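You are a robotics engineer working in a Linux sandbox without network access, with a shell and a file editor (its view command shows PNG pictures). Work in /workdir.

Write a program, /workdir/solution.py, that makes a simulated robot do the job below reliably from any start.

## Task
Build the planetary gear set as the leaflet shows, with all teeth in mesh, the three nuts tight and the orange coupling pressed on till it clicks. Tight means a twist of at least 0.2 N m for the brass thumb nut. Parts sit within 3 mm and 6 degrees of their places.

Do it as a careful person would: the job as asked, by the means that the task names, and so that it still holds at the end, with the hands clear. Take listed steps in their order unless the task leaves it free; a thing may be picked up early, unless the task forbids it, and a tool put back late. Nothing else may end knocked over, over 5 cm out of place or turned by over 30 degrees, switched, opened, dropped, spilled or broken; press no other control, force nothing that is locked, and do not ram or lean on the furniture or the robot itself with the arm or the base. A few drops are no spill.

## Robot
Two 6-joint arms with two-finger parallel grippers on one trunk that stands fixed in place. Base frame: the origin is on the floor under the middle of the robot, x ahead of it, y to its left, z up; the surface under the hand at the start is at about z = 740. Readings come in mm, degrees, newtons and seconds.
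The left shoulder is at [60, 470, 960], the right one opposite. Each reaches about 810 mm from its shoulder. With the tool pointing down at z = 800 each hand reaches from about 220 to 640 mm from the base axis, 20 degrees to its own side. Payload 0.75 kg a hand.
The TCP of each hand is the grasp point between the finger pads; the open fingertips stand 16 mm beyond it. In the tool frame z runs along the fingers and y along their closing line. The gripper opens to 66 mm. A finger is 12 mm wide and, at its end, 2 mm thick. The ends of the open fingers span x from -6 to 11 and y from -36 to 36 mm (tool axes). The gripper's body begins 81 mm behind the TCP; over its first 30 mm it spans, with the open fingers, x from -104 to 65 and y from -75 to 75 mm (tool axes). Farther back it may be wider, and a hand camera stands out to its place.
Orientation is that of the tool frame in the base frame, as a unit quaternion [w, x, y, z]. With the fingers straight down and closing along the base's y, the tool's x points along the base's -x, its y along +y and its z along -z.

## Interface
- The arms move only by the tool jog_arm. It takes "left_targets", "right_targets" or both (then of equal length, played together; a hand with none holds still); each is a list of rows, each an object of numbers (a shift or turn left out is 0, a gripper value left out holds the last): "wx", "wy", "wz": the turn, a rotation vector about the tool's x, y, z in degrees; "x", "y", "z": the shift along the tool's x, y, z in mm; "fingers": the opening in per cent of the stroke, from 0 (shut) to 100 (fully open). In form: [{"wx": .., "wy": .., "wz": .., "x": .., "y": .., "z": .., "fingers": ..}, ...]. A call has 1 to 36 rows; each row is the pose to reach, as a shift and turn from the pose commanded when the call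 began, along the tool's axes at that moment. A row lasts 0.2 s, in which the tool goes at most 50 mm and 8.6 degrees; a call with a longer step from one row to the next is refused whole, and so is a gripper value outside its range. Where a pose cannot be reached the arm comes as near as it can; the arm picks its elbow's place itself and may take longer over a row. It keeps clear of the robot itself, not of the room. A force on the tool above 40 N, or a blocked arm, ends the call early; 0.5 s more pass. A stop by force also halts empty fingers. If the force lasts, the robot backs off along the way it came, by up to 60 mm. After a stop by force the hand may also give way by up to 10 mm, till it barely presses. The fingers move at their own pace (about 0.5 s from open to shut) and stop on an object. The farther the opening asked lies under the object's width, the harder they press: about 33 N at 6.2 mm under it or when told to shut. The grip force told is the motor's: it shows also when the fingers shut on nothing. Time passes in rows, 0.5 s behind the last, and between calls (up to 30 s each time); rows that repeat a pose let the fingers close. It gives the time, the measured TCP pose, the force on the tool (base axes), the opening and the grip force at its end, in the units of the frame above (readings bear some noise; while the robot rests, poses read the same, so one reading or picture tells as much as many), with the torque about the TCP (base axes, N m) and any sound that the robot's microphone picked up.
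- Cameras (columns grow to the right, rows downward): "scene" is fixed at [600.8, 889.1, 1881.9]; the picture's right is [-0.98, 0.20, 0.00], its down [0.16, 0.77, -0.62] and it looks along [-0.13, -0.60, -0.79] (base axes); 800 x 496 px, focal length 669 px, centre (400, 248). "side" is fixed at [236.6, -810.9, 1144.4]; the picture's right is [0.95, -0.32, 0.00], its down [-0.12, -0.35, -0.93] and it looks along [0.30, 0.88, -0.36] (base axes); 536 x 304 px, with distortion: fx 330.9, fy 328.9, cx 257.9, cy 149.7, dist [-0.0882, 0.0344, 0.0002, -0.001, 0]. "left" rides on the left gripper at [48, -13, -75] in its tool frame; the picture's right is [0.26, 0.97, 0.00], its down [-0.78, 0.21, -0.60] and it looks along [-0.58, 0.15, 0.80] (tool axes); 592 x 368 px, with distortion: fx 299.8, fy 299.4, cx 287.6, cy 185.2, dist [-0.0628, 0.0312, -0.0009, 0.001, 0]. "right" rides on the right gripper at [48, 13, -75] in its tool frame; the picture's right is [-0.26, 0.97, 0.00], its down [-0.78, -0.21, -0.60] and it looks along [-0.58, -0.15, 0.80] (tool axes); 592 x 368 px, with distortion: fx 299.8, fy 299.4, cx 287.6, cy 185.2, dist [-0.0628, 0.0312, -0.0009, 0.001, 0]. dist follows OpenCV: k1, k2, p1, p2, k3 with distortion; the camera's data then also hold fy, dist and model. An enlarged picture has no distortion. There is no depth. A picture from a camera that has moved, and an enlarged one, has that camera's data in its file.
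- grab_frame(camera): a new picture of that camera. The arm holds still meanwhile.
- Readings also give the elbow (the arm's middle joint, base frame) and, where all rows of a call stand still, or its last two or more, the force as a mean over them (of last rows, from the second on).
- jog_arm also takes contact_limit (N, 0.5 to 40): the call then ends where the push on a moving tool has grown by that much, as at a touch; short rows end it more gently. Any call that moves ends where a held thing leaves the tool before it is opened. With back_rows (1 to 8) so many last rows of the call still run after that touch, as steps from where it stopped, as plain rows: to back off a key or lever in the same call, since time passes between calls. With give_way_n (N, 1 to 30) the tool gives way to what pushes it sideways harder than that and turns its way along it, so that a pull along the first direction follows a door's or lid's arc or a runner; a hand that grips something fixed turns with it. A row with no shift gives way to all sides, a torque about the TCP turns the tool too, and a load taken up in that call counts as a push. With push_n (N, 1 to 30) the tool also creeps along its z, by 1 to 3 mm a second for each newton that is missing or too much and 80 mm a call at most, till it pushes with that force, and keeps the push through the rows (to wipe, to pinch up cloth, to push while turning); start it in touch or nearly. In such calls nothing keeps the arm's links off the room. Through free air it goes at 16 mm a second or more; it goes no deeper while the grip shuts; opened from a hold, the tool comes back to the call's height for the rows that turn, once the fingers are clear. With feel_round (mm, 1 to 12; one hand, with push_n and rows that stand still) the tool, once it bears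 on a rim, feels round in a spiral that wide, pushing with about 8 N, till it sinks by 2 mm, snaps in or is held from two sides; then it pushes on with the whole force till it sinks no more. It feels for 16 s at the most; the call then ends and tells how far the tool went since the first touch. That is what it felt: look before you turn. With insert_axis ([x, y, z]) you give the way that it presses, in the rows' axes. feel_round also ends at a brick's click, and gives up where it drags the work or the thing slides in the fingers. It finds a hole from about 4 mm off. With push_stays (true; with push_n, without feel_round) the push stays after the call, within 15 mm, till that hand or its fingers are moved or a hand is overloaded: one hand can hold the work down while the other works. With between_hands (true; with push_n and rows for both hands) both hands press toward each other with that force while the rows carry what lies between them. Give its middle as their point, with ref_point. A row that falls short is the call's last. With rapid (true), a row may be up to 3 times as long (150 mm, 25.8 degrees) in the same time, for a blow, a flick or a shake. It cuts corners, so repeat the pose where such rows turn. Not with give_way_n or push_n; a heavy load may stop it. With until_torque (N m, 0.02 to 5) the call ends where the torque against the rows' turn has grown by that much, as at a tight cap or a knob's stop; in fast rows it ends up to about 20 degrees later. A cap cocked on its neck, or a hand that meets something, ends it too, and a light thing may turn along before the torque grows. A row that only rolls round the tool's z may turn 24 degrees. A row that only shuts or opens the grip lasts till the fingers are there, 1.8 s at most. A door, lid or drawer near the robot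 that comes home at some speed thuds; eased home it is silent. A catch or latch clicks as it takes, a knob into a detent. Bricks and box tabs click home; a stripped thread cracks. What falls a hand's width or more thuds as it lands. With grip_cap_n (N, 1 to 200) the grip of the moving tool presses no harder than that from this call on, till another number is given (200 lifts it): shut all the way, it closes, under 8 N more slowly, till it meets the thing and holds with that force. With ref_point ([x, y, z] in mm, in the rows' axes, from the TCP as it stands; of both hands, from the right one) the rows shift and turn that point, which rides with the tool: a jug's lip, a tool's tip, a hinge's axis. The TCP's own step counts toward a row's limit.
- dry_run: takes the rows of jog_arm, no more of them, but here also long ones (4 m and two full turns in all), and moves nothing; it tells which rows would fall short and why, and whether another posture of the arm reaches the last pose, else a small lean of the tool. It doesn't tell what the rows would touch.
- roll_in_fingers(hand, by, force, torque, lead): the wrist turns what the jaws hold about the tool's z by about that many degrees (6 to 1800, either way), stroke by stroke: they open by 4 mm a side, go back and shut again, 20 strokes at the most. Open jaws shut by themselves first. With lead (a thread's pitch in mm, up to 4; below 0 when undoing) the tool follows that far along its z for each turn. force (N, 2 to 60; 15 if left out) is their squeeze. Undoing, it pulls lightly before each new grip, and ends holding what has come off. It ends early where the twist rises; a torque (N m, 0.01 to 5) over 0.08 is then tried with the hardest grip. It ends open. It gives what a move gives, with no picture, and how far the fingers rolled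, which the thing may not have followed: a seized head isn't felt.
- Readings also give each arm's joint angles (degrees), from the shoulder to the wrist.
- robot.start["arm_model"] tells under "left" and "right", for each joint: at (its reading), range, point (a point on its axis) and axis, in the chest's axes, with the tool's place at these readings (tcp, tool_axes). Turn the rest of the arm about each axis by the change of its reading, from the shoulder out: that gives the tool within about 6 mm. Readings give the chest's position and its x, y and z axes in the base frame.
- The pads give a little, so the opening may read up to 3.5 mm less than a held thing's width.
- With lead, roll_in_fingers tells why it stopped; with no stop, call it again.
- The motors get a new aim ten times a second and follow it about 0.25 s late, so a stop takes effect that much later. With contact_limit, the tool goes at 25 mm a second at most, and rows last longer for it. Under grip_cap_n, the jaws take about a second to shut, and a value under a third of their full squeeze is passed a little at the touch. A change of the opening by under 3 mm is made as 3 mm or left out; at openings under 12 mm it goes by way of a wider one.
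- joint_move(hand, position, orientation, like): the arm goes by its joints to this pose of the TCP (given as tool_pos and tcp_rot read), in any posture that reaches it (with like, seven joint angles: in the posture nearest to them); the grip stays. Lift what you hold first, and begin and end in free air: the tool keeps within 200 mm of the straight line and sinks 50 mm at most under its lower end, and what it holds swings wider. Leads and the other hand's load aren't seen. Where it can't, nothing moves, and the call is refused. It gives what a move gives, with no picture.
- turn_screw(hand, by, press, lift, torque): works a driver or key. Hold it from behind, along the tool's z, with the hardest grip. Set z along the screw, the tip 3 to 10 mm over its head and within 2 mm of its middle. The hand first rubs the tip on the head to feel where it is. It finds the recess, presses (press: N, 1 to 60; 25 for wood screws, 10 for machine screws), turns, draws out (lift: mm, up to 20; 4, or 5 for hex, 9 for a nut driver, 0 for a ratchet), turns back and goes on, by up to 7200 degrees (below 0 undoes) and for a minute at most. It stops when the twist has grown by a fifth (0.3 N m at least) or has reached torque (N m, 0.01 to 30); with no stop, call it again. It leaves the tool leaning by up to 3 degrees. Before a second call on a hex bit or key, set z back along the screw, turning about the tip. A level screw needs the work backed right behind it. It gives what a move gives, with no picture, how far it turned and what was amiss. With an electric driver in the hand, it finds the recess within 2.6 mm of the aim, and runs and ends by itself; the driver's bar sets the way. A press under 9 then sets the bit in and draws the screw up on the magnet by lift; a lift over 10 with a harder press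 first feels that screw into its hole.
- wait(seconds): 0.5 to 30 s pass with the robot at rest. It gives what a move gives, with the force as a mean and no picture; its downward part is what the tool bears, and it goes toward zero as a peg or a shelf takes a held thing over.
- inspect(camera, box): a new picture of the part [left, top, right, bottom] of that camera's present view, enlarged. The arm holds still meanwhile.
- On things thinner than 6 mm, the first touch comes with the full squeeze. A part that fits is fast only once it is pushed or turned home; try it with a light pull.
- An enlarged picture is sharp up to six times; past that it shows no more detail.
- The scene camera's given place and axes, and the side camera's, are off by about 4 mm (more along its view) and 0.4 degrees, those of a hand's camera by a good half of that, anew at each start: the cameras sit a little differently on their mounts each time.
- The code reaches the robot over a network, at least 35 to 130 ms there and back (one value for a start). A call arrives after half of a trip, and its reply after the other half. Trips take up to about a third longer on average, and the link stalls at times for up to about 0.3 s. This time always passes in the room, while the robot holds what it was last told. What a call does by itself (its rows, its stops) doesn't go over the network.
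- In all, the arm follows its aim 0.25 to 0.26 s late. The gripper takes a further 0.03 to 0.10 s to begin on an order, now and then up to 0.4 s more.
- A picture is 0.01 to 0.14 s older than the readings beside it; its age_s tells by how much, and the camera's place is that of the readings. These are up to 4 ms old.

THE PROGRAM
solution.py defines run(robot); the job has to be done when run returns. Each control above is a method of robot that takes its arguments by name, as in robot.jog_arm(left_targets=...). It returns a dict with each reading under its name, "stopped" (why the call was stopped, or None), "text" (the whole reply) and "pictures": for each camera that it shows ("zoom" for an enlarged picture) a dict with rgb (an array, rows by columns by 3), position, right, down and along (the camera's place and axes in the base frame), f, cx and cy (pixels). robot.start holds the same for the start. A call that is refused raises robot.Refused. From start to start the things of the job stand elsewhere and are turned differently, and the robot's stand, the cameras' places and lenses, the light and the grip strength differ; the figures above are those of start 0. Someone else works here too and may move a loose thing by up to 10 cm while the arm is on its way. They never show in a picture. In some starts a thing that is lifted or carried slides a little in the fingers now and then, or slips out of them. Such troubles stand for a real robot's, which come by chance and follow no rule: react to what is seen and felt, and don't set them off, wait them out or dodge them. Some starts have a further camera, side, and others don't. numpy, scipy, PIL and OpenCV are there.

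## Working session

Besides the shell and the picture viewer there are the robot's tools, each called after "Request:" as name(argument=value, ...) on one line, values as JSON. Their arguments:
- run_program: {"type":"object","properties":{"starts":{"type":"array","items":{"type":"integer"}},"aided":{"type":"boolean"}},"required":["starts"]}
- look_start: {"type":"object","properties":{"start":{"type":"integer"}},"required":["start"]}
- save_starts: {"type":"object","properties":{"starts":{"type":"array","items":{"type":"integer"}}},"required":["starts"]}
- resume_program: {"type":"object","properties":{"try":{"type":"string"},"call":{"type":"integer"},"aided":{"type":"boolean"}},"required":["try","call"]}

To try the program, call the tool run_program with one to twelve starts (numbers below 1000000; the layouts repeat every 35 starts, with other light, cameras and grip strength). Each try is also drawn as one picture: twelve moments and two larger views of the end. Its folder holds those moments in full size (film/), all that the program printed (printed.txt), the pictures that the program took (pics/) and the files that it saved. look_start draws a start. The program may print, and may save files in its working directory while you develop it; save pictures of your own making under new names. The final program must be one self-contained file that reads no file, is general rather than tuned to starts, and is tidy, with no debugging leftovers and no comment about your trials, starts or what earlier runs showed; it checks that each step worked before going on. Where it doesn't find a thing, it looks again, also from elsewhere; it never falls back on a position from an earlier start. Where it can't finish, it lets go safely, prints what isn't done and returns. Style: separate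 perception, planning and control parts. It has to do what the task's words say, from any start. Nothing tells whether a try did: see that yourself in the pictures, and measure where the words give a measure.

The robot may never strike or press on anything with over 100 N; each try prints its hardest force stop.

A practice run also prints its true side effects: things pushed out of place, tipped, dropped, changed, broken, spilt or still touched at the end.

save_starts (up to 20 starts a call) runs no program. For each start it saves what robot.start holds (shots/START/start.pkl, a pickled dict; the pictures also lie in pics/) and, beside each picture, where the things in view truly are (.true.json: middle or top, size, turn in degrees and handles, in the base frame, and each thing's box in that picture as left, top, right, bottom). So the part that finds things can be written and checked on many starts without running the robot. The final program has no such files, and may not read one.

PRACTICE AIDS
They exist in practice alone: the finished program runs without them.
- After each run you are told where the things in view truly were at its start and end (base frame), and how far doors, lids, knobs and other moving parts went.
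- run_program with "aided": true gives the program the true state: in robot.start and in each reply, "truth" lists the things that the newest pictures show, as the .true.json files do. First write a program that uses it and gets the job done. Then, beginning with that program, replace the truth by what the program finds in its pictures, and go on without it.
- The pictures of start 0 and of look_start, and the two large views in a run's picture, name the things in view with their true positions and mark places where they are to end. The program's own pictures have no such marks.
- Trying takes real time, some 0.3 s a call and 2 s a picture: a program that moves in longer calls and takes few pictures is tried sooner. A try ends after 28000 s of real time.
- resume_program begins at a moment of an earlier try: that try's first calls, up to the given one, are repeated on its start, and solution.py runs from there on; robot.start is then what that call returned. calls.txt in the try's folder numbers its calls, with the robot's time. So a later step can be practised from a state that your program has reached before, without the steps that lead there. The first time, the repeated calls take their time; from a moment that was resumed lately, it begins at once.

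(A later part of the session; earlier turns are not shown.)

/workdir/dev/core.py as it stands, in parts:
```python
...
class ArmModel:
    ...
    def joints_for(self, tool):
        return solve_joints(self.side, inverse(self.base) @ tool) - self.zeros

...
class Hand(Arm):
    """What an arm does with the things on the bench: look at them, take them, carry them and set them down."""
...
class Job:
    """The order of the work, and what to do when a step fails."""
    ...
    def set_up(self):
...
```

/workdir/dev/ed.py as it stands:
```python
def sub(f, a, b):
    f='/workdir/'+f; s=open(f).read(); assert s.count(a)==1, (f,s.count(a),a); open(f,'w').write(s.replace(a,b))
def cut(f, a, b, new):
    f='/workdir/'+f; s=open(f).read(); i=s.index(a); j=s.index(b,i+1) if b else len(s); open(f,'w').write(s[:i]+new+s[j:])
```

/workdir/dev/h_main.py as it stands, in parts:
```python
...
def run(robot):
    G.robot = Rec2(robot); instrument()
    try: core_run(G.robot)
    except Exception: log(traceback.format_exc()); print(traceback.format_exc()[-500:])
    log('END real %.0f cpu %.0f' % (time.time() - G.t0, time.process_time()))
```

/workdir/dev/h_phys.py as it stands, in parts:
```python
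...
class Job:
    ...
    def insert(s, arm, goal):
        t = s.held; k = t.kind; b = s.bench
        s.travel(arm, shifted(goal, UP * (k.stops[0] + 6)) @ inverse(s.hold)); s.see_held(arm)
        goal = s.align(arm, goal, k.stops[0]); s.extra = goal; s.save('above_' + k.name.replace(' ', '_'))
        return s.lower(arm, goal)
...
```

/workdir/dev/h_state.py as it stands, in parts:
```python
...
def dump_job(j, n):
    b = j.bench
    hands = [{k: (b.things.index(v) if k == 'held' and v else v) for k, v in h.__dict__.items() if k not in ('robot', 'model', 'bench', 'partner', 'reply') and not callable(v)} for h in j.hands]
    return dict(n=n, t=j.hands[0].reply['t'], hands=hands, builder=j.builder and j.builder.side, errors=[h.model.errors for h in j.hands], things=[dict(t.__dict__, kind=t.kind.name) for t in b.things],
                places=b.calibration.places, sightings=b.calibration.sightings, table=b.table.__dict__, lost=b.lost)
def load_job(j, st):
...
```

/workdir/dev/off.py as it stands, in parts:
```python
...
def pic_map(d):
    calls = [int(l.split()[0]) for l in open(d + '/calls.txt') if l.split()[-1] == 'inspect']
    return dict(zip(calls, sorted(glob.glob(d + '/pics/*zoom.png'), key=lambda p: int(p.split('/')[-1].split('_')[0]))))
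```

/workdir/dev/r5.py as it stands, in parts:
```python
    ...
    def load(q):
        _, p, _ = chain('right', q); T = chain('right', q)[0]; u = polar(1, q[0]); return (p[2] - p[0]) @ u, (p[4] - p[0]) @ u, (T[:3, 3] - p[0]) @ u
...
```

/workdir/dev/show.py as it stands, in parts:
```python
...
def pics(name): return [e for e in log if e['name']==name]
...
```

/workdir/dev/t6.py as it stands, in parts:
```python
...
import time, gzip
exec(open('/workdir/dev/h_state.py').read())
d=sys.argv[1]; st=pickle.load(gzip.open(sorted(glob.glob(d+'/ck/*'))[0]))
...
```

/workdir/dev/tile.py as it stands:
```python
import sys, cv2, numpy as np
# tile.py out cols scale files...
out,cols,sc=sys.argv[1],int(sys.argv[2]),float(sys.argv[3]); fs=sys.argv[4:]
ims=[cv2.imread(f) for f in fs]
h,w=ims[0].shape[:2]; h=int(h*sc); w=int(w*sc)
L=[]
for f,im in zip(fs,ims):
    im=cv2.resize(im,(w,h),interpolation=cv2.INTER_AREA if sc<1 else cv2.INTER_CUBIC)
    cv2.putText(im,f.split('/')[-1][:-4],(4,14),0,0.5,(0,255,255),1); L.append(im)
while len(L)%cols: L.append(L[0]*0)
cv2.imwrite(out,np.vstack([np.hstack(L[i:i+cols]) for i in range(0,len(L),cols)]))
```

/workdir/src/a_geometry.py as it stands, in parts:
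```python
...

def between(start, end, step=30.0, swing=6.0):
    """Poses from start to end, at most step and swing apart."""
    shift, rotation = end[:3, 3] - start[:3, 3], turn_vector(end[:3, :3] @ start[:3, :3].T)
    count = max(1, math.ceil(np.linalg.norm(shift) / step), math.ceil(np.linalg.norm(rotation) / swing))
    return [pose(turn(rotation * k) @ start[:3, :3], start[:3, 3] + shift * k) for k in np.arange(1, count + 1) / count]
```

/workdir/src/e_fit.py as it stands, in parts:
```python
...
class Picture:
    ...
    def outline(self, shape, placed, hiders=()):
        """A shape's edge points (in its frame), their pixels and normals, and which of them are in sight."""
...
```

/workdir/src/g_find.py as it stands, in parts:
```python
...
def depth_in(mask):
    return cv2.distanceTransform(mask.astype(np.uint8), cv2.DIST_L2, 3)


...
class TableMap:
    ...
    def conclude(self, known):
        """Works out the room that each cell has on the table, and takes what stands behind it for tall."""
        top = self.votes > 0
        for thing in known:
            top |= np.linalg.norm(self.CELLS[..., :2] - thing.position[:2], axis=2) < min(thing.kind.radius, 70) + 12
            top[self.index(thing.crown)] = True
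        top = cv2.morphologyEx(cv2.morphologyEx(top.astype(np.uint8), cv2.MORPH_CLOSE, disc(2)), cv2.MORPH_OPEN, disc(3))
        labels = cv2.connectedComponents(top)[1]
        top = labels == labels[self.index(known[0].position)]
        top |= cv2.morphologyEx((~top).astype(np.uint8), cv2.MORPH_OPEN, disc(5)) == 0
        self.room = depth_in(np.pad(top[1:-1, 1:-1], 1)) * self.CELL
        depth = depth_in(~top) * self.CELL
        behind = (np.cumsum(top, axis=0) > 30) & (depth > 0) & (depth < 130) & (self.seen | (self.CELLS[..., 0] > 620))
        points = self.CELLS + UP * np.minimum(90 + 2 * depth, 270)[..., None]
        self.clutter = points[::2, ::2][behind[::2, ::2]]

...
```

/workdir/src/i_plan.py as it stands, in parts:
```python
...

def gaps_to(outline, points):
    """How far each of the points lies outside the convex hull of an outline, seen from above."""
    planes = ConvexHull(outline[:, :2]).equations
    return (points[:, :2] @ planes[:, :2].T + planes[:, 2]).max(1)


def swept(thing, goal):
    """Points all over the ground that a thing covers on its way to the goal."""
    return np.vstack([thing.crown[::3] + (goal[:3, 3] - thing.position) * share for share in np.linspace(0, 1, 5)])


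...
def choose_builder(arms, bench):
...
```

Request:
run_program(starts=[35,36,37,38,39,40,41,42,43,44,45,46])

```text
start 35: the program ran to its end; ended at 139 s after 93 calls; force stops 0; side effects: none; picture: runs/038_start35/film.png
truly, at the start (base frame, mm): gear housing middle [489.0, 44.0, 790.0], turned -92.0 degrees; large bearing middle [431.0, 230.0, 746.0], turned -111.0 degrees; planet carrier middle [472.0, 442.0, 762.0], turned 176.0 degrees; planet pin middle [543.0, 169.0, 756.0], turned -72.0 degrees; bronze bush middle [491.0, 276.0, 749.0], turned 170.0 degrees; planet gear middle [297.0, 392.0, 748.0], turned -13.0 degrees; planet pin middle [671.0, 353.0, 756.0], turned -100.0 degrees; bronze bush middle [373.0, 359.0, 749.0], turned -44.0 degrees; planet gear middle [324.0, -14.0, 748.0], turned -109.0 degrees; planet pin middle [438.0, 351.0, 756.0], turned 20.0 degrees; bronze bush middle [477.0, 369.0, 749.0], turned 54.0 degrees; planet gear middle [404.0, 308.0, 748.0], turned 176.0 degrees; ring gear middle [522.0, -142.0, 749.0], turned 6.0 degrees; sun gear shaft middle [278.0, 331.0, 775.0], turned 134.0 degrees; carrier top middle [599.0, -301.0, 745.0], turned 168.0 degrees; housing cover middle [318.0, -160.0, 756.0], turned -86.0 degrees
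truly, at the end (base frame, mm): gear housing middle [489.0, 44.0, 790.0], turned -92.0 degrees; large bearing middle [431.0, 230.0, 746.0], turned -111.0 degrees; planet carrier middle [472.0, 442.0, 762.0], turned 176.0 degrees; planet pin middle [543.0, 169.0, 756.0], turned -72.0 degrees; bronze bush middle [491.0, 276.0, 749.0], turned 170.0 degrees; planet gear middle [297.0, 392.0, 748.0], turned -13.0 degrees; planet pin middle [671.0, 353.0, 756.0], turned -100.0 degrees; bronze bush middle [373.0, 359.0, 749.0], turned -44.0 degrees; planet gear middle [324.0, -14.0, 748.0], turned -109.0 degrees; planet pin middle [438.0, 351.0, 756.0], turned 20.0 degrees; bronze bush middle [477.0, 369.0, 749.0], turned 54.0 degrees; planet gear middle [404.0, 308.0, 748.0], turned 176.0 degrees; ring gear middle [522.0, -142.0, 749.0], turned 6.0 degrees; sun gear shaft middle [278.0, 331.0, 775.0], turned 134.0 degrees; carrier top middle [599.0, -301.0, 745.0], turned 168.0 degrees; housing cover middle [318.0, -160.0, 756.0], turned -86.0 degrees
():
       ~~~~^^
  File "solution.py", line 2121, in g
    fn(*a, **k); return orig(*a, **k)
    ~~^^^^^^^^^
  File "solution.py", line 2143, in checkpoint
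    os.makedirs('ck', exist_ok=True); pickle.dump(dump_job(j, G.robot.n), gzip.open(f'ck/{G.robot.n:04d}.pkl', 'wb', 1))
                                      ~~~~~~~~~~~^^^^^^^^^^^^^^^^^^^^^^^^^^^^^^^^^^^^^^^^^^^^^^^^^^^^^^^^^^^^^^^^^^^^^^^
_pickle.PicklingError: Can't pickle <class '<run_path>.Patch'>: import of module '<run_path>' failed

start 36: the program ran to its end; ended at 136 s after 89 calls; force stops 0; side effects: none; picture: runs/038_start36/film.png
truly, at the start (base frame, mm): gear housing middle [481.0, 157.0, 790.0], turned -93.0 degrees; large bearing middle [362.0, 578.0, 746.0], turned -2.0 degrees; planet carrier middle [451.0, 392.0, 762.0], turned 17.0 degrees; planet pin middle [664.0, 554.0, 756.0], turned 63.0 degrees; bronze bush middle [634.0, 187.0, 749.0], turned 168.0 degrees; planet gear middle [376.0, 503.0, 748.0], turned 103.0 degrees; planet pin middle [592.0, 315.0, 756.0], turned -123.0 degrees; bronze bush middle [368.0, 384.0, 749.0], turned -138.0 degrees; planet gear middle [284.0, 470.0, 748.0], turned -98.0 degrees; planet pin middle [590.0, 162.0, 756.0], turned -52.0 degrees; bronze bush middle [363.0, 181.0, 749.0], turned 62.0 degrees; planet gear middle [353.0, 254.0, 748.0], turned 53.0 degrees; ring gear middle [546.0, -64.0, 749.0], turned 13.0 degrees; sun gear shaft middle [279.0, 390.0, 775.0], turned -138.0 degrees; carrier top middle [427.0, -276.0, 745.0], turned 95.0 degrees; housing cover middle [347.0, -86.0, 756.0], turned 148.0 degrees
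truly, at the end (base frame, mm): gear housing middle [481.0, 157.0, 790.0], turned -93.0 degrees; large bearing middle [362.0, 578.0, 746.0], turned -2.0 degrees; planet carrier middle [451.0, 392.0, 762.0], turned 17.0 degrees; planet pin middle [664.0, 554.0, 756.0], turned 63.0 degrees; bronze bush middle [634.0, 187.0, 749.0], turned 168.0 degrees; planet gear middle [376.0, 503.0, 748.0], turned 103.0 degrees; planet pin middle [592.0, 315.0, 756.0], turned -123.0 degrees; bronze bush middle [368.0, 384.0, 749.0], turned -138.0 degrees; planet gear middle [284.0, 470.0, 748.0], turned -98.0 degrees; planet pin middle [590.0, 162.0, 756.0], turned -52.0 degrees; bronze bush middle [363.0, 181.0, 749.0], turned 62.0 degrees; planet gear middle [353.0, 254.0, 748.0], turned 53.0 degrees; ring gear middle [546.0, -64.0, 749.0], turned 13.0 degrees; sun gear shaft middle [279.0, 390.0, 775.0], turned -138.0 degrees; carrier top middle [427.0, -276.0, 745.0], turned 95.0 degrees; housing cover middle [347.0, -86.0, 756.0], turned 148.0 degrees
():
       ~~~~^^
  File "solution.py", line 2121, in g
    fn(*a, **k); return orig(*a, **k)
    ~~^^^^^^^^^
  File "solution.py", line 2143, in checkpoint
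    os.makedirs('ck', exist_ok=True); pickle.dump(dump_job(j, G.robot.n), gzip.open(f'ck/{G.robot.n:04d}.pkl', 'wb', 1))
                                      ~~~~~~~~~~~^^^^^^^^^^^^^^^^^^^^^^^^^^^^^^^^^^^^^^^^^^^^^^^^^^^^^^^^^^^^^^^^^^^^^^^
_pickle.PicklingError: Can't pickle <class '<run_path>.Patch'>: import of module '<run_path>' failed

start 37: the program ran to its end; ended at 145 s after 91 calls; force stops 0; side effects: none; picture: runs/038_start37/film.png
truly, at the start (base frame, mm): gear housing middle [502.0, 111.0, 790.0], turned -89.0 degrees; large bearing middle [347.0, 76.0, 746.0], turned -113.0 degrees; planet carrier middle [593.0, 297.0, 764.0], turned 176.0 degrees; planet pin middle [340.0, 510.0, 756.0], turned -126.0 degrees; bronze bush middle [418.0, 362.0, 749.0], turned -2.0 degrees; planet gear middle [285.0, 447.0, 748.0], turned -24.0 degrees; planet pin middle [731.0, 400.0, 756.0], turned -83.0 degrees; bronze bush middle [622.0, 212.0, 749.0], turned 23.0 degrees; planet gear middle [316.0, 234.0, 748.0], turned 75.0 degrees; planet pin middle [484.0, 235.0, 756.0], turned 85.0 degrees; bronze bush middle [421.0, 430.0, 749.0], turned -80.0 degrees; planet gear middle [679.0, 420.0, 748.0], turned -153.0 degrees; ring gear middle [541.0, -70.0, 749.0], turned 6.0 degrees; sun gear shaft middle [343.0, 303.0, 775.0], turned 169.0 degrees; carrier top middle [608.0, -201.0, 745.0], turned 78.0 degrees; housing cover middle [355.0, -117.0, 756.0], turned -86.0 degrees
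truly, at the end (base frame, mm): gear housing middle [502.0, 111.0, 790.0], turned -89.0 degrees; large bearing middle [347.0, 76.0, 746.0], turned -113.0 degrees; planet carrier middle [593.0, 297.0, 764.0], turned 176.0 degrees; planet pin middle [340.0, 510.0, 756.0], turned -126.0 degrees; bronze bush middle [418.0, 362.0, 749.0], turned -2.0 degrees; planet gear middle [285.0, 447.0, 748.0], turned -24.0 degrees; planet pin middle [731.0, 400.0, 756.0], turned -83.0 degrees; bronze bush middle [622.0, 212.0, 749.0], turned 23.0 degrees; planet gear middle [316.0, 234.0, 748.0], turned 75.0 degrees; planet pin middle [484.0, 235.0, 756.0], turned 85.0 degrees; bronze bush middle [421.0, 430.0, 749.0], turned -80.0 degrees; planet gear middle [679.0, 420.0, 748.0], turned -153.0 degrees; ring gear middle [541.0, -70.0, 749.0], turned 6.0 degrees; sun gear shaft middle [343.0, 303.0, 775.0], turned 169.0 degrees; carrier top middle [608.0, -201.0, 745.0], turned 78.0 degrees; housing cover middle [355.0, -117.0, 756.0], turned -86.0 degrees
():
       ~~~~^^
  File "solution.py", line 2121, in g
    fn(*a, **k); return orig(*a, **k)
    ~~^^^^^^^^^
  File "solution.py", line 2143, in checkpoint
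    os.makedirs('ck', exist_ok=True); pickle.dump(dump_job(j, G.robot.n), gzip.open(f'ck/{G.robot.n:04d}.pkl', 'wb', 1))
                                      ~~~~~~~~~~~^^^^^^^^^^^^^^^^^^^^^^^^^^^^^^^^^^^^^^^^^^^^^^^^^^^^^^^^^^^^^^^^^^^^^^^
_pickle.PicklingError: Can't pickle <class '<run_path>.Patch'>: import of module '<run_path>' failed

start 38: the program ran to its end; ended at 126 s after 78 calls; force stops 0; side effects: none; picture: runs/038_start38/film.png
truly, at the start (base frame, mm): gear housing middle [573.0, 16.0, 790.0], turned 94.0 degrees; large bearing middle [345.0, 217.0, 746.0], turned 165.0 degrees; planet carrier middle [713.0, 355.0, 762.0], turned -19.0 degrees; planet pin middle [397.0, 156.0, 756.0], turned 144.0 degrees; bronze bush middle [346.0, -6.0, 749.0], turned -172.0 degrees; planet gear middle [376.0, 49.0, 748.0], turned -63.0 degrees; planet pin middle [688.0, 95.0, 756.0], turned 115.0 degrees; bronze bush middle [470.0, 315.0, 749.0], turned -25.0 degrees; planet gear middle [480.0, 265.0, 748.0], turned -82.0 degrees; planet pin middle [520.0, 129.0, 756.0], turned 79.0 degrees; bronze bush middle [465.0, 384.0, 749.0], turned 22.0 degrees; planet gear middle [521.0, 411.0, 748.0], turned 25.0 degrees; ring gear middle [585.0, -199.0, 749.0], turned -109.0 degrees; sun gear shaft middle [486.0, 204.0, 775.0], turned 114.0 degrees; carrier top middle [753.0, -325.0, 745.0], turned 154.0 degrees; housing cover middle [386.0, -244.0, 756.0], turned -80.0 degrees
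truly, at the end (base frame, mm): gear housing middle [573.0, 16.0, 790.0], turned 94.0 degrees; large bearing middle [345.0, 217.0, 746.0], turned 165.0 degrees; planet carrier middle [713.0, 355.0, 762.0], turned -19.0 degrees; planet pin middle [397.0, 156.0, 756.0], turned 144.0 degrees; bronze bush middle [346.0, -6.0, 749.0], turned -172.0 degrees; planet gear middle [376.0, 49.0, 748.0], turned -63.0 degrees; planet pin middle [688.0, 95.0, 756.0], turned 115.0 degrees; bronze bush middle [470.0, 315.0, 749.0], turned -25.0 degrees; planet gear middle [480.0, 265.0, 748.0], turned -82.0 degrees; planet pin middle [520.0, 129.0, 756.0], turned 79.0 degrees; bronze bush middle [465.0, 384.0, 749.0], turned 22.0 degrees; planet gear middle [521.0, 411.0, 748.0], turned 25.0 degrees; ring gear middle [585.0, -199.0, 749.0], turned -109.0 degrees; sun gear shaft middle [486.0, 204.0, 775.0], turned 114.0 degrees; carrier top middle [753.0, -325.0, 745.0], turned 154.0 degrees; housing cover middle [386.0, -244.0, 756.0], turned -80.0 degrees
():
       ~~~~^^
  File "solution.py", line 2121, in g
    fn(*a, **k); return orig(*a, **k)
    ~~^^^^^^^^^
  File "solution.py", line 2143, in checkpoint
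    os.makedirs('ck', exist_ok=True); pickle.dump(dump_job(j, G.robot.n), gzip.open(f'ck/{G.robot.n:04d}.pkl', 'wb', 1))
                                      ~~~~~~~~~~~^^^^^^^^^^^^^^^^^^^^^^^^^^^^^^^^^^^^^^^^^^^^^^^^^^^^^^^^^^^^^^^^^^^^^^^
_pickle.PicklingError: Can't pickle <class '<run_path>.Patch'>: import of module '<run_path>' failed

start 39: the program ran to its end; ended at 139 s after 95 calls; force stops 0; side effects: none; picture: runs/038_start39/film.png
truly, at the start (base frame, mm): gear housing middle [538.0, 54.0, 790.0], turned -179.0 degrees; large bearing middle [415.0, 259.0, 746.0], turned 153.0 degrees; planet carrier middle [386.0, 391.0, 762.0], turned -112.0 degrees; planet pin middle [591.0, 163.0, 756.0], turned 113.0 degrees; bronze bush middle [629.0, 288.0, 749.0], turned -55.0 degrees; planet gear middle [394.0, 187.0, 748.0], turned -153.0 degrees; planet pin middle [722.0, 371.0, 756.0], turned 117.0 degrees; bronze bush middle [679.0, 316.0, 749.0], turned 114.0 degrees; planet gear middle [437.0, 483.0, 748.0], turned -11.0 degrees; planet pin middle [484.0, 297.0, 756.0], turned 44.0 degrees; bronze bush middle [331.0, 86.0, 749.0], turned -60.0 degrees; planet gear middle [342.0, 259.0, 748.0], turned -93.0 degrees; ring gear middle [528.0, -143.0, 749.0], turned -72.0 degrees; sun gear shaft middle [276.0, 196.0, 775.0], turned -153.0 degrees; carrier top middle [732.0, -265.0, 745.0], turned 50.0 degrees; housing cover middle [357.0, -205.0, 756.0], turned -91.0 degrees
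truly, at the end (base frame, mm): gear housing middle [538.0, 54.0, 790.0], turned -179.0 degrees; large bearing middle [415.0, 259.0, 746.0], turned 153.0 degrees; planet carrier middle [386.0, 391.0, 762.0], turned -112.0 degrees; planet pin middle [591.0, 163.0, 756.0], turned 113.0 degrees; bronze bush middle [629.0, 288.0, 749.0], turned -55.0 degrees; planet gear middle [394.0, 187.0, 748.0], turned -153.0 degrees; planet pin middle [722.0, 371.0, 756.0], turned 117.0 degrees; bronze bush middle [679.0, 316.0, 749.0], turned 114.0 degrees; planet gear middle [437.0, 483.0, 748.0], turned -11.0 degrees; planet pin middle [484.0, 297.0, 756.0], turned 44.0 degrees; bronze bush middle [331.0, 86.0, 749.0], turned -60.0 degrees; planet gear middle [342.0, 259.0, 748.0], turned -93.0 degrees; ring gear middle [528.0, -143.0, 749.0], turned -72.0 degrees; sun gear shaft middle [276.0, 196.0, 775.0], turned -153.0 degrees; carrier top middle [732.0, -265.0, 745.0], turned 50.0 degrees; housing cover middle [357.0, -205.0, 756.0], turned -91.0 degrees
():
       ~~~~^^
  File "solution.py", line 2121, in g
    fn(*a, **k); return orig(*a, **k)
    ~~^^^^^^^^^
  File "solution.py", line 2143, in checkpoint
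    os.makedirs('ck', exist_ok=True); pickle.dump(dump_job(j, G.robot.n), gzip.open(f'ck/{G.robot.n:04d}.pkl', 'wb', 1))
                                      ~~~~~~~~~~~^^^^^^^^^^^^^^^^^^^^^^^^^^^^^^^^^^^^^^^^^^^^^^^^^^^^^^^^^^^^^^^^^^^^^^^
_pickle.PicklingError: Can't pickle <class '<run_path>.Patch'>: import of module '<run_path>' failed

start 40: the program ran to its end; ended at 148 s after 91 calls; force stops 0; side effects: none; picture: runs/038_start40/film.png
truly, at the start (base frame, mm): gear housing middle [516.0, -10.0, 790.0], turned -83.0 degrees; large bearing middle [455.0, 314.0, 746.0], turned -2.0 degrees; planet carrier middle [672.0, 276.0, 762.0], turned 14.0 degrees; planet pin middle [480.0, 255.0, 756.0], turned -140.0 degrees; bronze bush middle [367.0, 88.0, 749.0], turned 97.0 degrees; planet gear middle [397.0, 391.0, 748.0], turned 33.0 degrees; planet pin middle [373.0, 127.0, 756.0], turned 163.0 degrees; bronze bush middle [271.0, 133.0, 749.0], turned -154.0 degrees; planet gear middle [668.0, 378.0, 748.0], turned -21.0 degrees; planet pin middle [418.0, 230.0, 756.0], turned 178.0 degrees; bronze bush middle [614.0, 114.0, 749.0], turned 148.0 degrees; planet gear middle [350.0, 32.0, 748.0], turned -69.0 degrees; ring gear middle [555.0, -187.0, 749.0], turned -89.0 degrees; sun gear shaft middle [426.0, 177.0, 775.0], turned -133.0 degrees; carrier top middle [617.0, -370.0, 745.0], turned -102.0 degrees; housing cover middle [360.0, -264.0, 756.0], turned 79.0 degrees
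truly, at the end (base frame, mm): gear housing middle [516.0, -10.0, 790.0], turned -83.0 degrees; large bearing middle [455.0, 314.0, 746.0], turned -2.0 degrees; planet carrier middle [672.0, 276.0, 762.0], turned 14.0 degrees; planet pin middle [480.0, 255.0, 756.0], turned -140.0 degrees; bronze bush middle [367.0, 88.0, 749.0], turned 97.0 degrees; planet gear middle [397.0, 391.0, 748.0], turned 33.0 degrees; planet pin middle [373.0, 127.0, 756.0], turned 163.0 degrees; bronze bush middle [271.0, 133.0, 749.0], turned -154.0 degrees; planet gear middle [668.0, 378.0, 748.0], turned -21.0 degrees; planet pin middle [418.0, 230.0, 756.0], turned 178.0 degrees; bronze bush middle [614.0, 114.0, 749.0], turned 148.0 degrees; planet gear middle [350.0, 32.0, 748.0], turned -69.0 degrees; ring gear middle [555.0, -187.0, 749.0], turned -89.0 degrees; sun gear shaft middle [426.0, 177.0, 775.0], turned -133.0 degrees; carrier top middle [617.0, -370.0, 745.0], turned -102.0 degrees; housing cover middle [360.0, -264.0, 756.0], turned 79.0 degrees
():
       ~~~~^^
  File "solution.py", line 2121, in g
    fn(*a, **k); return orig(*a, **k)
    ~~^^^^^^^^^
  File "solution.py", line 2143, in checkpoint
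    os.makedirs('ck', exist_ok=True); pickle.dump(dump_job(j, G.robot.n), gzip.open(f'ck/{G.robot.n:04d}.pkl', 'wb', 1))
                                      ~~~~~~~~~~~^^^^^^^^^^^^^^^^^^^^^^^^^^^^^^^^^^^^^^^^^^^^^^^^^^^^^^^^^^^^^^^^^^^^^^^
_pickle.PicklingError: Can't pickle <class '<run_path>.Patch'>: import of module '<run_path>' failed

start 41: the program ran to its end; ended at 128 s after 80 calls; force stops 0; side effects: none; picture: runs/038_start41/film.png
truly, at the start (base frame, mm): gear housing middle [504.0, 49.0, 790.0], turned -94.0 degrees; large bearing middle [677.0, 280.0, 746.0], turned 130.0 degrees; planet carrier middle [434.0, 302.0, 762.0], turned -37.0 degrees; planet pin middle [274.0, 216.0, 756.0], turned 70.0 degrees; bronze bush middle [626.0, 128.0, 749.0], turned -93.0 degrees; planet gear middle [301.0, 429.0, 748.0], turned 25.0 degrees; planet pin middle [359.0, 220.0, 756.0], turned -73.0 degrees; bronze bush middle [373.0, 69.0, 749.0], turned 49.0 degrees; planet gear middle [342.0, 282.0, 748.0], turned 69.0 degrees; planet pin middle [397.0, 166.0, 756.0], turned 81.0 degrees; bronze bush middle [274.0, 331.0, 749.0], turned 65.0 degrees; planet gear middle [465.0, 206.0, 748.0], turned -160.0 degrees; ring gear middle [572.0, -165.0, 749.0], turned 0.0 degrees; sun gear shaft middle [266.0, 29.0, 775.0], turned 47.0 degrees; carrier top middle [518.0, -408.0, 745.0], turned -37.0 degrees; housing cover middle [388.0, -160.0, 756.0], turned -88.0 degrees
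truly, at the end (base frame, mm): gear housing middle [504.0, 49.0, 790.0], turned -94.0 degrees; large bearing middle [677.0, 280.0, 746.0], turned 130.0 degrees; planet carrier middle [434.0, 302.0, 762.0], turned -37.0 degrees; planet pin middle [274.0, 216.0, 756.0], turned 70.0 degrees; bronze bush middle [626.0, 128.0, 749.0], turned -93.0 degrees; planet gear middle [301.0, 429.0, 748.0], turned 25.0 degrees; planet pin middle [359.0, 220.0, 756.0], turned -73.0 degrees; bronze bush middle [373.0, 69.0, 749.0], turned 49.0 degrees; planet gear middle [342.0, 282.0, 748.0], turned 69.0 degrees; planet pin middle [397.0, 166.0, 756.0], turned 81.0 degrees; bronze bush middle [274.0, 331.0, 749.0], turned 65.0 degrees; planet gear middle [465.0, 206.0, 748.0], turned -160.0 degrees; ring gear middle [572.0, -165.0, 749.0], turned 0.0 degrees; sun gear shaft middle [266.0, 29.0, 775.0], turned 47.0 degrees; carrier top middle [518.0, -408.0, 745.0], turned -37.0 degrees; housing cover middle [388.0, -160.0, 756.0], turned -88.0 degrees
():
       ~~~~^^
  File "solution.py", line 2121, in g
    fn(*a, **k); return orig(*a, **k)
    ~~^^^^^^^^^
  File "solution.py", line 2143, in checkpoint
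    os.makedirs('ck', exist_ok=True); pickle.dump(dump_job(j, G.robot.n), gzip.open(f'ck/{G.robot.n:04d}.pkl', 'wb', 1))
                                      ~~~~~~~~~~~^^^^^^^^^^^^^^^^^^^^^^^^^^^^^^^^^^^^^^^^^^^^^^^^^^^^^^^^^^^^^^^^^^^^^^^
_pickle.PicklingError: Can't pickle <class '<run_path>.Patch'>: import of module '<run_path>' failed

start 42: the program ran to its end; ended at 135 s after 79 calls; force stops 0; side effects: none; picture: runs/038_start42/film.png
truly, at the start (base frame, mm): gear housing middle [503.0, 134.0, 790.0], turned 3.0 degrees; large bearing middle [354.0, 168.0, 746.0], turned -163.0 degrees; planet carrier middle [305.0, 497.0, 762.0], turned 97.0 degrees; planet pin middle [617.0, 477.0, 756.0], turned 89.0 degrees; bronze bush middle [646.0, 229.0, 749.0], turned 87.0 degrees; planet gear middle [473.0, 508.0, 748.0], turned 154.0 degrees; planet pin middle [566.0, 271.0, 756.0], turned 102.0 degrees; bronze bush middle [320.0, 324.0, 749.0], turned -87.0 degrees; planet gear middle [290.0, 229.0, 748.0], turned -96.0 degrees; planet pin middle [343.0, 217.0, 756.0], turned 1.0 degrees; bronze bush middle [383.0, 283.0, 749.0], turned -73.0 degrees; planet gear middle [667.0, 439.0, 748.0], turned -46.0 degrees; ring gear middle [525.0, -35.0, 749.0], turned -90.0 degrees; sun gear shaft middle [440.0, 275.0, 775.0], turned -146.0 degrees; carrier top middle [576.0, -311.0, 745.0], turned 131.0 degrees; housing cover middle [362.0, -110.0, 756.0], turned -80.0 degrees
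truly, at the end (base frame, mm): gear housing middle [503.0, 134.0, 790.0], turned 3.0 degrees; large bearing middle [354.0, 168.0, 746.0], turned -163.0 degrees; planet carrier middle [305.0, 497.0, 762.0], turned 97.0 degrees; planet pin middle [617.0, 477.0, 756.0], turned 89.0 degrees; bronze bush middle [646.0, 229.0, 749.0], turned 87.0 degrees; planet gear middle [473.0, 508.0, 748.0], turned 154.0 degrees; planet pin middle [566.0, 271.0, 756.0], turned 102.0 degrees; bronze bush middle [320.0, 324.0, 749.0], turned -87.0 degrees; planet gear middle [290.0, 229.0, 748.0], turned -96.0 degrees; planet pin middle [343.0, 217.0, 756.0], turned 1.0 degrees; bronze bush middle [383.0, 283.0, 749.0], turned -73.0 degrees; planet gear middle [667.0, 439.0, 748.0], turned -46.0 degrees; ring gear middle [525.0, -35.0, 749.0], turned -90.0 degrees; sun gear shaft middle [440.0, 275.0, 775.0], turned -146.0 degrees; carrier top middle [576.0, -311.0, 745.0], turned 131.0 degrees; housing cover middle [362.0, -110.0, 756.0], turned -80.0 degrees
():
       ~~~~^^
  File "solution.py", line 2121, in g
    fn(*a, **k); return orig(*a, **k)
    ~~^^^^^^^^^
  File "solution.py", line 2143, in checkpoint
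    os.makedirs('ck', exist_ok=True); pickle.dump(dump_job(j, G.robot.n), gzip.open(f'ck/{G.robot.n:04d}.pkl', 'wb', 1))
                                      ~~~~~~~~~~~^^^^^^^^^^^^^^^^^^^^^^^^^^^^^^^^^^^^^^^^^^^^^^^^^^^^^^^^^^^^^^^^^^^^^^^
_pickle.PicklingError: Can't pickle <class '<run_path>.Patch'>: import of module '<run_path>' failed

start 43: the program ran to its end; ended at 144 s after 96 calls; force stops 0; side effects: none; picture: runs/038_start43/film.png
truly, at the start (base frame, mm): gear housing middle [447.0, 3.0, 790.0], turned -88.0 degrees; large bearing middle [308.0, -9.0, 746.0], turned 106.0 degrees; planet carrier middle [725.0, 218.0, 762.0], turned 172.0 degrees; planet pin middle [603.0, 233.0, 756.0], turned 167.0 degrees; bronze bush middle [270.0, 96.0, 749.0], turned 109.0 degrees; planet gear middle [290.0, 361.0, 748.0], turned 3.0 degrees; planet pin middle [568.0, 65.0, 756.0], turned 91.0 degrees; bronze bush middle [321.0, 162.0, 749.0], turned 172.0 degrees; planet gear middle [516.0, 460.0, 748.0], turned 7.0 degrees; planet pin middle [511.0, 129.0, 756.0], turned 42.0 degrees; bronze bush middle [384.0, 188.0, 749.0], turned 34.0 degrees; planet gear middle [464.0, 154.0, 748.0], turned 158.0 degrees; ring gear middle [532.0, -184.0, 749.0], turned -92.0 degrees; sun gear shaft middle [320.0, -81.0, 775.0], turned 176.0 degrees; carrier top middle [508.0, -423.0, 745.0], turned -48.0 degrees; housing cover middle [355.0, -201.0, 756.0], turned -97.0 degrees
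truly, at the end (base frame, mm): gear housing middle [447.0, 3.0, 790.0], turned -88.0 degrees; large bearing middle [308.0, -9.0, 746.0], turned 106.0 degrees; planet carrier middle [725.0, 218.0, 762.0], turned 172.0 degrees; planet pin middle [603.0, 233.0, 756.0], turned 167.0 degrees; bronze bush middle [270.0, 96.0, 749.0], turned 109.0 degrees; planet gear middle [290.0, 361.0, 748.0], turned 3.0 degrees; planet pin middle [568.0, 65.0, 756.0], turned 91.0 degrees; bronze bush middle [321.0, 162.0, 749.0], turned 172.0 degrees; planet gear middle [516.0, 460.0, 748.0], turned 7.0 degrees; planet pin middle [511.0, 129.0, 756.0], turned 42.0 degrees; bronze bush middle [384.0, 188.0, 749.0], turned 34.0 degrees; planet gear middle [464.0, 154.0, 748.0], turned 158.0 degrees; ring gear middle [532.0, -184.0, 749.0], turned -92.0 degrees; sun gear shaft middle [320.0, -81.0, 775.0], turned 176.0 degrees; carrier top middle [508.0, -423.0, 745.0], turned -48.0 degrees; housing cover middle [355.0, -201.0, 756.0], turned -97.0 degrees
():
       ~~~~^^
  File "solution.py", line 2121, in g
    fn(*a, **k); return orig(*a, **k)
    ~~^^^^^^^^^
  File "solution.py", line 2143, in checkpoint
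    os.makedirs('ck', exist_ok=True); pickle.dump(dump_job(j, G.robot.n), gzip.open(f'ck/{G.robot.n:04d}.pkl', 'wb', 1))
                                      ~~~~~~~~~~~^^^^^^^^^^^^^^^^^^^^^^^^^^^^^^^^^^^^^^^^^^^^^^^^^^^^^^^^^^^^^^^^^^^^^^^
_pickle.PicklingError: Can't pickle <class '<run_path>.Patch'>: import of module '<run_path>' failed

start 44: the program ran to its end; ended at 161 s after 93 calls; force stops 0; side effects: none; picture: runs/038_start44/film.png
truly, at the start (base frame, mm): gear housing middle [505.0, 217.0, 790.0], turned 93.0 degrees; large bearing middle [287.0, 228.0, 746.0], turned 103.0 degrees; planet carrier middle [653.0, 601.0, 762.0], turned -29.0 degrees; planet pin middle [402.0, 633.0, 756.0], turned 156.0 degrees; bronze bush middle [371.0, 292.0, 749.0], turned 52.0 degrees; planet gear middle [288.0, 440.0, 748.0], turned 147.0 degrees; planet pin middle [323.0, 642.0, 756.0], turned -147.0 degrees; bronze bush middle [321.0, 520.0, 749.0], turned -85.0 degrees; planet gear middle [508.0, 362.0, 748.0], turned 103.0 degrees; planet pin middle [412.0, 543.0, 756.0], turned -3.0 degrees; bronze bush middle [372.0, 486.0, 749.0], turned -36.0 degrees; planet gear middle [641.0, 503.0, 748.0], turned -27.0 degrees; ring gear middle [529.0, 24.0, 749.0], turned 3.0 degrees; sun gear shaft middle [425.0, 450.0, 775.0], turned 169.0 degrees; carrier top middle [677.0, -109.0, 745.0], turned 144.0 degrees; housing cover middle [346.0, 15.0, 756.0], turned -103.0 degrees
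truly, at the end (base frame, mm): gear housing middle [505.0, 217.0, 790.0], turned 93.0 degrees; large bearing middle [287.0, 228.0, 746.0], turned 103.0 degrees; planet carrier middle [653.0, 601.0, 762.0], turned -29.0 degrees; planet pin middle [402.0, 633.0, 756.0], turned 156.0 degrees; bronze bush middle [371.0, 292.0, 749.0], turned 52.0 degrees; planet gear middle [288.0, 440.0, 748.0], turned 147.0 degrees; planet pin middle [323.0, 642.0, 756.0], turned -147.0 degrees; bronze bush middle [321.0, 520.0, 749.0], turned -85.0 degrees; planet gear middle [508.0, 362.0, 748.0], turned 103.0 degrees; planet pin middle [412.0, 543.0, 756.0], turned -3.0 degrees; bronze bush middle [372.0, 486.0, 749.0], turned -36.0 degrees; planet gear middle [641.0, 503.0, 748.0], turned -27.0 degrees; ring gear middle [529.0, 24.0, 749.0], turned 3.0 degrees; sun gear shaft middle [425.0, 450.0, 775.0], turned 169.0 degrees; carrier top middle [677.0, -109.0, 745.0], turned 144.0 degrees; housing cover middle [346.0, 15.0, 756.0], turned -103.0 degrees
():
       ~~~~^^
  File "solution.py", line 2121, in g
    fn(*a, **k); return orig(*a, **k)
    ~~^^^^^^^^^
  File "solution.py", line 2143, in checkpoint
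    os.makedirs('ck', exist_ok=True); pickle.dump(dump_job(j, G.robot.n), gzip.open(f'ck/{G.robot.n:04d}.pkl', 'wb', 1))
                                      ~~~~~~~~~~~^^^^^^^^^^^^^^^^^^^^^^^^^^^^^^^^^^^^^^^^^^^^^^^^^^^^^^^^^^^^^^^^^^^^^^^
_pickle.PicklingError: Can't pickle <class '<run_path>.Patch'>: import of module '<run_path>' failed

start 45: the program ran to its end; ended at 136 s after 88 calls; force stops 0; side effects: none; picture: runs/038_start45/film.png
truly, at the start (base frame, mm): gear housing middle [472.0, 23.0, 790.0], turned -86.0 degrees; large bearing middle [438.0, 204.0, 746.0], turned 54.0 degrees; planet carrier middle [717.0, 413.0, 762.0], turned 180.0 degrees; planet pin middle [606.0, 47.0, 756.0], turned 14.0 degrees; bronze bush middle [635.0, 357.0, 749.0], turned 129.0 degrees; planet gear middle [342.0, 119.0, 748.0], turned 43.0 degrees; planet pin middle [448.0, 296.0, 756.0], turned 42.0 degrees; bronze bush middle [641.0, 267.0, 749.0], turned 144.0 degrees; planet gear middle [327.0, 40.0, 748.0], turned 138.0 degrees; planet pin middle [635.0, 30.0, 756.0], turned -104.0 degrees; bronze bush middle [487.0, 516.0, 749.0], turned -110.0 degrees; planet gear middle [416.0, 407.0, 748.0], turned -51.0 degrees; ring gear middle [512.0, -171.0, 749.0], turned 172.0 degrees; sun gear shaft middle [271.0, 149.0, 775.0], turned -106.0 degrees; carrier top middle [444.0, -366.0, 745.0], turned 107.0 degrees; housing cover middle [330.0, -160.0, 756.0], turned -84.0 degrees
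truly, at the end (base frame, mm): gear housing middle [472.0, 23.0, 790.0], turned -86.0 degrees; large bearing middle [438.0, 204.0, 746.0], turned 54.0 degrees; planet carrier middle [717.0, 413.0, 762.0], turned 180.0 degrees; planet pin middle [606.0, 47.0, 756.0], turned 14.0 degrees; bronze bush middle [635.0, 357.0, 749.0], turned 129.0 degrees; planet gear middle [342.0, 119.0, 748.0], turned 43.0 degrees; planet pin middle [448.0, 296.0, 756.0], turned 42.0 degrees; bronze bush middle [641.0, 267.0, 749.0], turned 144.0 degrees; planet gear middle [327.0, 40.0, 748.0], turned 138.0 degrees; planet pin middle [635.0, 30.0, 756.0], turned -104.0 degrees; bronze bush middle [487.0, 516.0, 749.0], turned -110.0 degrees; planet gear middle [416.0, 407.0, 748.0], turned -51.0 degrees; ring gear middle [512.0, -171.0, 749.0], turned 172.0 degrees; sun gear shaft middle [271.0, 149.0, 775.0], turned -106.0 degrees; carrier top middle [444.0, -366.0, 745.0], turned 107.0 degrees; housing cover middle [330.0, -160.0, 756.0], turned -84.0 degrees
():
       ~~~~^^
  File "solution.py", line 2121, in g
    fn(*a, **k); return orig(*a, **k)
    ~~^^^^^^^^^
  File "solution.py", line 2143, in checkpoint
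    os.makedirs('ck', exist_ok=True); pickle.dump(dump_job(j, G.robot.n), gzip.open(f'ck/{G.robot.n:04d}.pkl', 'wb', 1))
                                      ~~~~~~~~~~~^^^^^^^^^^^^^^^^^^^^^^^^^^^^^^^^^^^^^^^^^^^^^^^^^^^^^^^^^^^^^^^^^^^^^^^
_pickle.PicklingError: Can't pickle <class '<run_path>.Patch'>: import of module '<run_path>' failed

start 46: the program ran to its end; ended at 137 s after 87 calls; force stops 0; side effects: none; picture: runs/038_start46/film.png
truly, at the start (base frame, mm): gear housing middle [485.0, 154.0, 790.0], turned -90.0 degrees; large bearing middle [446.0, 497.0, 746.0], turned 9.0 degrees; planet carrier middle [341.0, 597.0, 762.0], turned 70.0 degrees; planet pin middle [593.0, 365.0, 756.0], turned -38.0 degrees; bronze bush middle [369.0, 159.0, 749.0], turned -1.0 degrees; planet gear middle [325.0, 511.0, 748.0], turned 30.0 degrees; planet pin middle [587.0, 200.0, 756.0], turned 141.0 degrees; bronze bush middle [626.0, 114.0, 749.0], turned -24.0 degrees; planet gear middle [295.0, 236.0, 748.0], turned -74.0 degrees; planet pin middle [396.0, 413.0, 756.0], turned 60.0 degrees; bronze bush middle [342.0, 457.0, 749.0], turned -28.0 degrees; planet gear middle [481.0, 338.0, 748.0], turned 71.0 degrees; ring gear middle [537.0, -40.0, 749.0], turned -87.0 degrees; sun gear shaft middle [310.0, 170.0, 775.0], turned 167.0 degrees; carrier top middle [599.0, -205.0, 745.0], turned 79.0 degrees; housing cover middle [358.0, -73.0, 756.0], turned -93.0 degrees
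truly, at the end (base frame, mm): gear housing middle [485.0, 154.0, 790.0], turned -90.0 degrees; large bearing middle [446.0, 497.0, 746.0], turned 9.0 degrees; planet carrier middle [341.0, 597.0, 762.0], turned 70.0 degrees; planet pin middle [593.0, 365.0, 756.0], turned -38.0 degrees; bronze bush middle [369.0, 159.0, 749.0], turned -1.0 degrees; planet gear middle [325.0, 511.0, 748.0], turned 30.0 degrees; planet pin middle [587.0, 200.0, 756.0], turned 141.0 degrees; bronze bush middle [626.0, 114.0, 749.0], turned -24.0 degrees; planet gear middle [295.0, 236.0, 748.0], turned -74.0 degrees; planet pin middle [396.0, 413.0, 756.0], turned 60.0 degrees; bronze bush middle [342.0, 457.0, 749.0], turned -28.0 degrees; planet gear middle [481.0, 338.0, 748.0], turned 71.0 degrees; ring gear middle [537.0, -40.0, 749.0], turned -87.0 degrees; sun gear shaft middle [310.0, 170.0, 775.0], turned 167.0 degrees; carrier top middle [599.0, -205.0, 745.0], turned 79.0 degrees; housing cover middle [358.0, -73.0, 756.0], turned -93.0 degrees
():
       ~~~~^^
  File "solution.py", line 2121, in g
    fn(*a, **k); return orig(*a, **k)
    ~~^^^^^^^^^
  File "solution.py", line 2143, in checkpoint
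    os.makedirs('ck', exist_ok=True); pickle.dump(dump_job(j, G.robot.n), gzip.open(f'ck/{G.robot.n:04d}.pkl', 'wb', 1))
                                      ~~~~~~~~~~~^^^^^^^^^^^^^^^^^^^^^^^^^^^^^^^^^^^^^^^^^^^^^^^^^^^^^^^^^^^^^^^^^^^^^^^
_pickle.PicklingError: Can't pickle <class '<run_path>.Patch'>: import of module '<run_path>' failed
```

```bash
cd /workdir; for d in runs/038_*; do echo $d $(grep -c scanned $d/log.txt) $(grep -c identify $d/log.txt) $(grep SETUP $d/log.txt) $(tail -1 $d/log.txt); done; python dev/tile.py v/a.png 3 0.55 runs/038_*/map.png
python - <<'E'
import sys; sys.path.insert(0,'dev')
from ed import *
sub('dev/h_state.py',"table=b.table.__dict__,","table=dict(b.table.__dict__, dismissed=[]),")
sub('dev/h_main.py',"print(traceback.format_exc()[-500:])","print('crash')")
E
```

```text
runs/038_start35 9 44 93 138.7 SETUP left missing [] 22 93 138.7 END real 286 cpu 44
runs/038_start36 9 40 89 136.3 SETUP left missing [] 22 89 136.3 END real 270 cpu 42
runs/038_start37 8 40 91 143.3 SETUP left missing [] 22 91 143.3 END real 285 cpu 42
runs/038_start38 8 31 78 125.7 SETUP left missing [] 22 78 125.7 END real 231 cpu 34
runs/038_start39 8 48 95 138.5 SETUP left missing [] 22 95 138.5 END real 273 cpu 46
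runs/038_start40 10 39 91 147.3 SETUP right missing [] 22 91 147.3 END real 274 cpu 45
runs/038_start41 8 33 80 127.5 SETUP left missing [] 22 80 127.5 END real 250 cpu 36
runs/038_start42 8 32 79 134.8 SETUP left missing [] 22 79 134.8 END real 261 cpu 37
runs/038_start43 8 47 96 141.4 SETUP left missing [] 22 96 141.4 END real 289 cpu 45
runs/038_start44 8 34 93 160.5 SETUP left missing [] 22 93 160.5 END real 289 cpu 45
runs/038_start45 8 41 88 134.5 SETUP left missing [] 22 88 134.5 END real 274 cpu 41
runs/038_start46 8 40 87 134.8 SETUP left missing [] 22 87 134.8 END real 280 cpu 43
```

View /workdir/v/a.png

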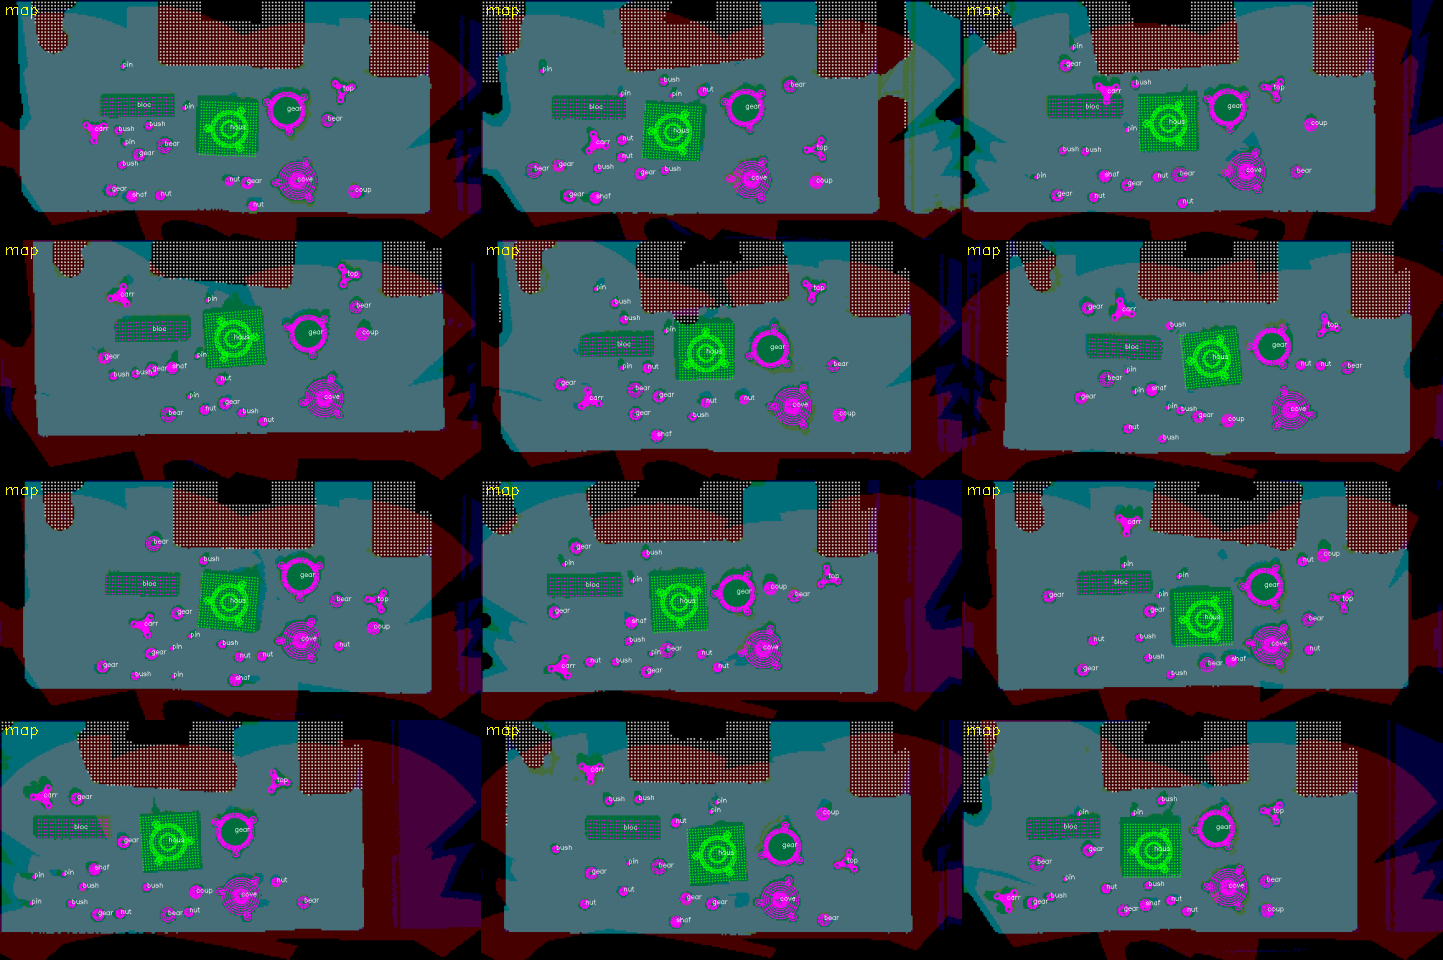

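```bash
cd /workdir; python - <<'E'
import sys; sys.path.insert(0,'dev')
from ed import *
sub('src/g_find.py',"        depth = depth_in(~top) * self.CELL\n","        self.room *= gaps_to(np.array([thing.position for thing in known]), self.CELLS) < 170\n        depth = depth_in(~top) * self.CELL\n")
cut('src/i_plan.py','def gaps_to(','def swept(','')
sub('src/a_geometry.py','def between(','''def gaps_to(outline, points):
    """How far each of the points lies outside the convex hull of an outline, seen from above."""
    planes = ConvexHull(outline[:, :2], qhull_options='QJ').equations
    return (points[..., :2] @ planes[:, :2].T + planes[:, 2]).max(-1)


def between(''')
sub('src/g_find.py',"gaps_to(np.array([thing.position for thing in known]), self.CELLS)","gaps_to(np.vstack([thing.bounds for thing in known]), self.CELLS)")
sub('src/a_geometry.py',", qhull_options='QJ'","")
E
dev/build.sh; cat > dev/replay.py <<'E'
from off import *
import gzip, os
exec(open('/workdir/dev/h_state.py').read())
class Fake:
    Refused = Exception
    def __init__(s, k, d):
        s.start = pickle.load(open(f'/workdir/shots/{k%35}/start.pkl','rb')); s.pics = list(pic_map(d).values()) if d else []; s.i = 0
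    def inspect(s, **k):
        p = s.pics[s.i]; s.i += 1; d = json.load(open(p[:-4] + '.json')); d['rgb'] = np.array(Image.open(p).convert('RGB')); return {'pictures': {'zoom': d}}
if __name__ == '__main__':
  Hand.go = lambda s, goal, opening=None: setattr(s, 'joints', s.model.joints_for(goal))
  for d in sys.argv[1:]:
    k = int(d.split('start')[-1]); r = Fake(k, d); j = Job(r)
    try: j.set_up()
    except IndexError: print('ran out'); j.bench.table.conclude(j.bench.things); j.builder = choose_builder(j.hands, j.bench)
    print(k, r.i, len(r.pics), len(j.bench.things), j.builder.side, flush=True)
    os.makedirs('/workdir/st', exist_ok=True); pickle.dump(dump_job(j, 0), gzip.open(f'/workdir/st/{k%35}.pkl', 'wb', 1))
E
cd dev; export OMP_NUM_THREADS=1; (python replay.py ../runs/038_start3{5,6,7,8,9} ../runs/038_start40 & python replay.py ../runs/038_start4{1,2,3,4,5,6}; wait) 2>&1 | tail -20
```

```text
41 55 55 22 left
35 67 67 22 left
ran out
42 54 54 16 left
36 63 63 22 left
43 70 70 22 left
37 64 64 22 left
44 62 62 22 left
38 53 53 22 left
45 63 63 22 left
39 70 70 22 left
46 62 62 22 left
40 64 64 22 right
```

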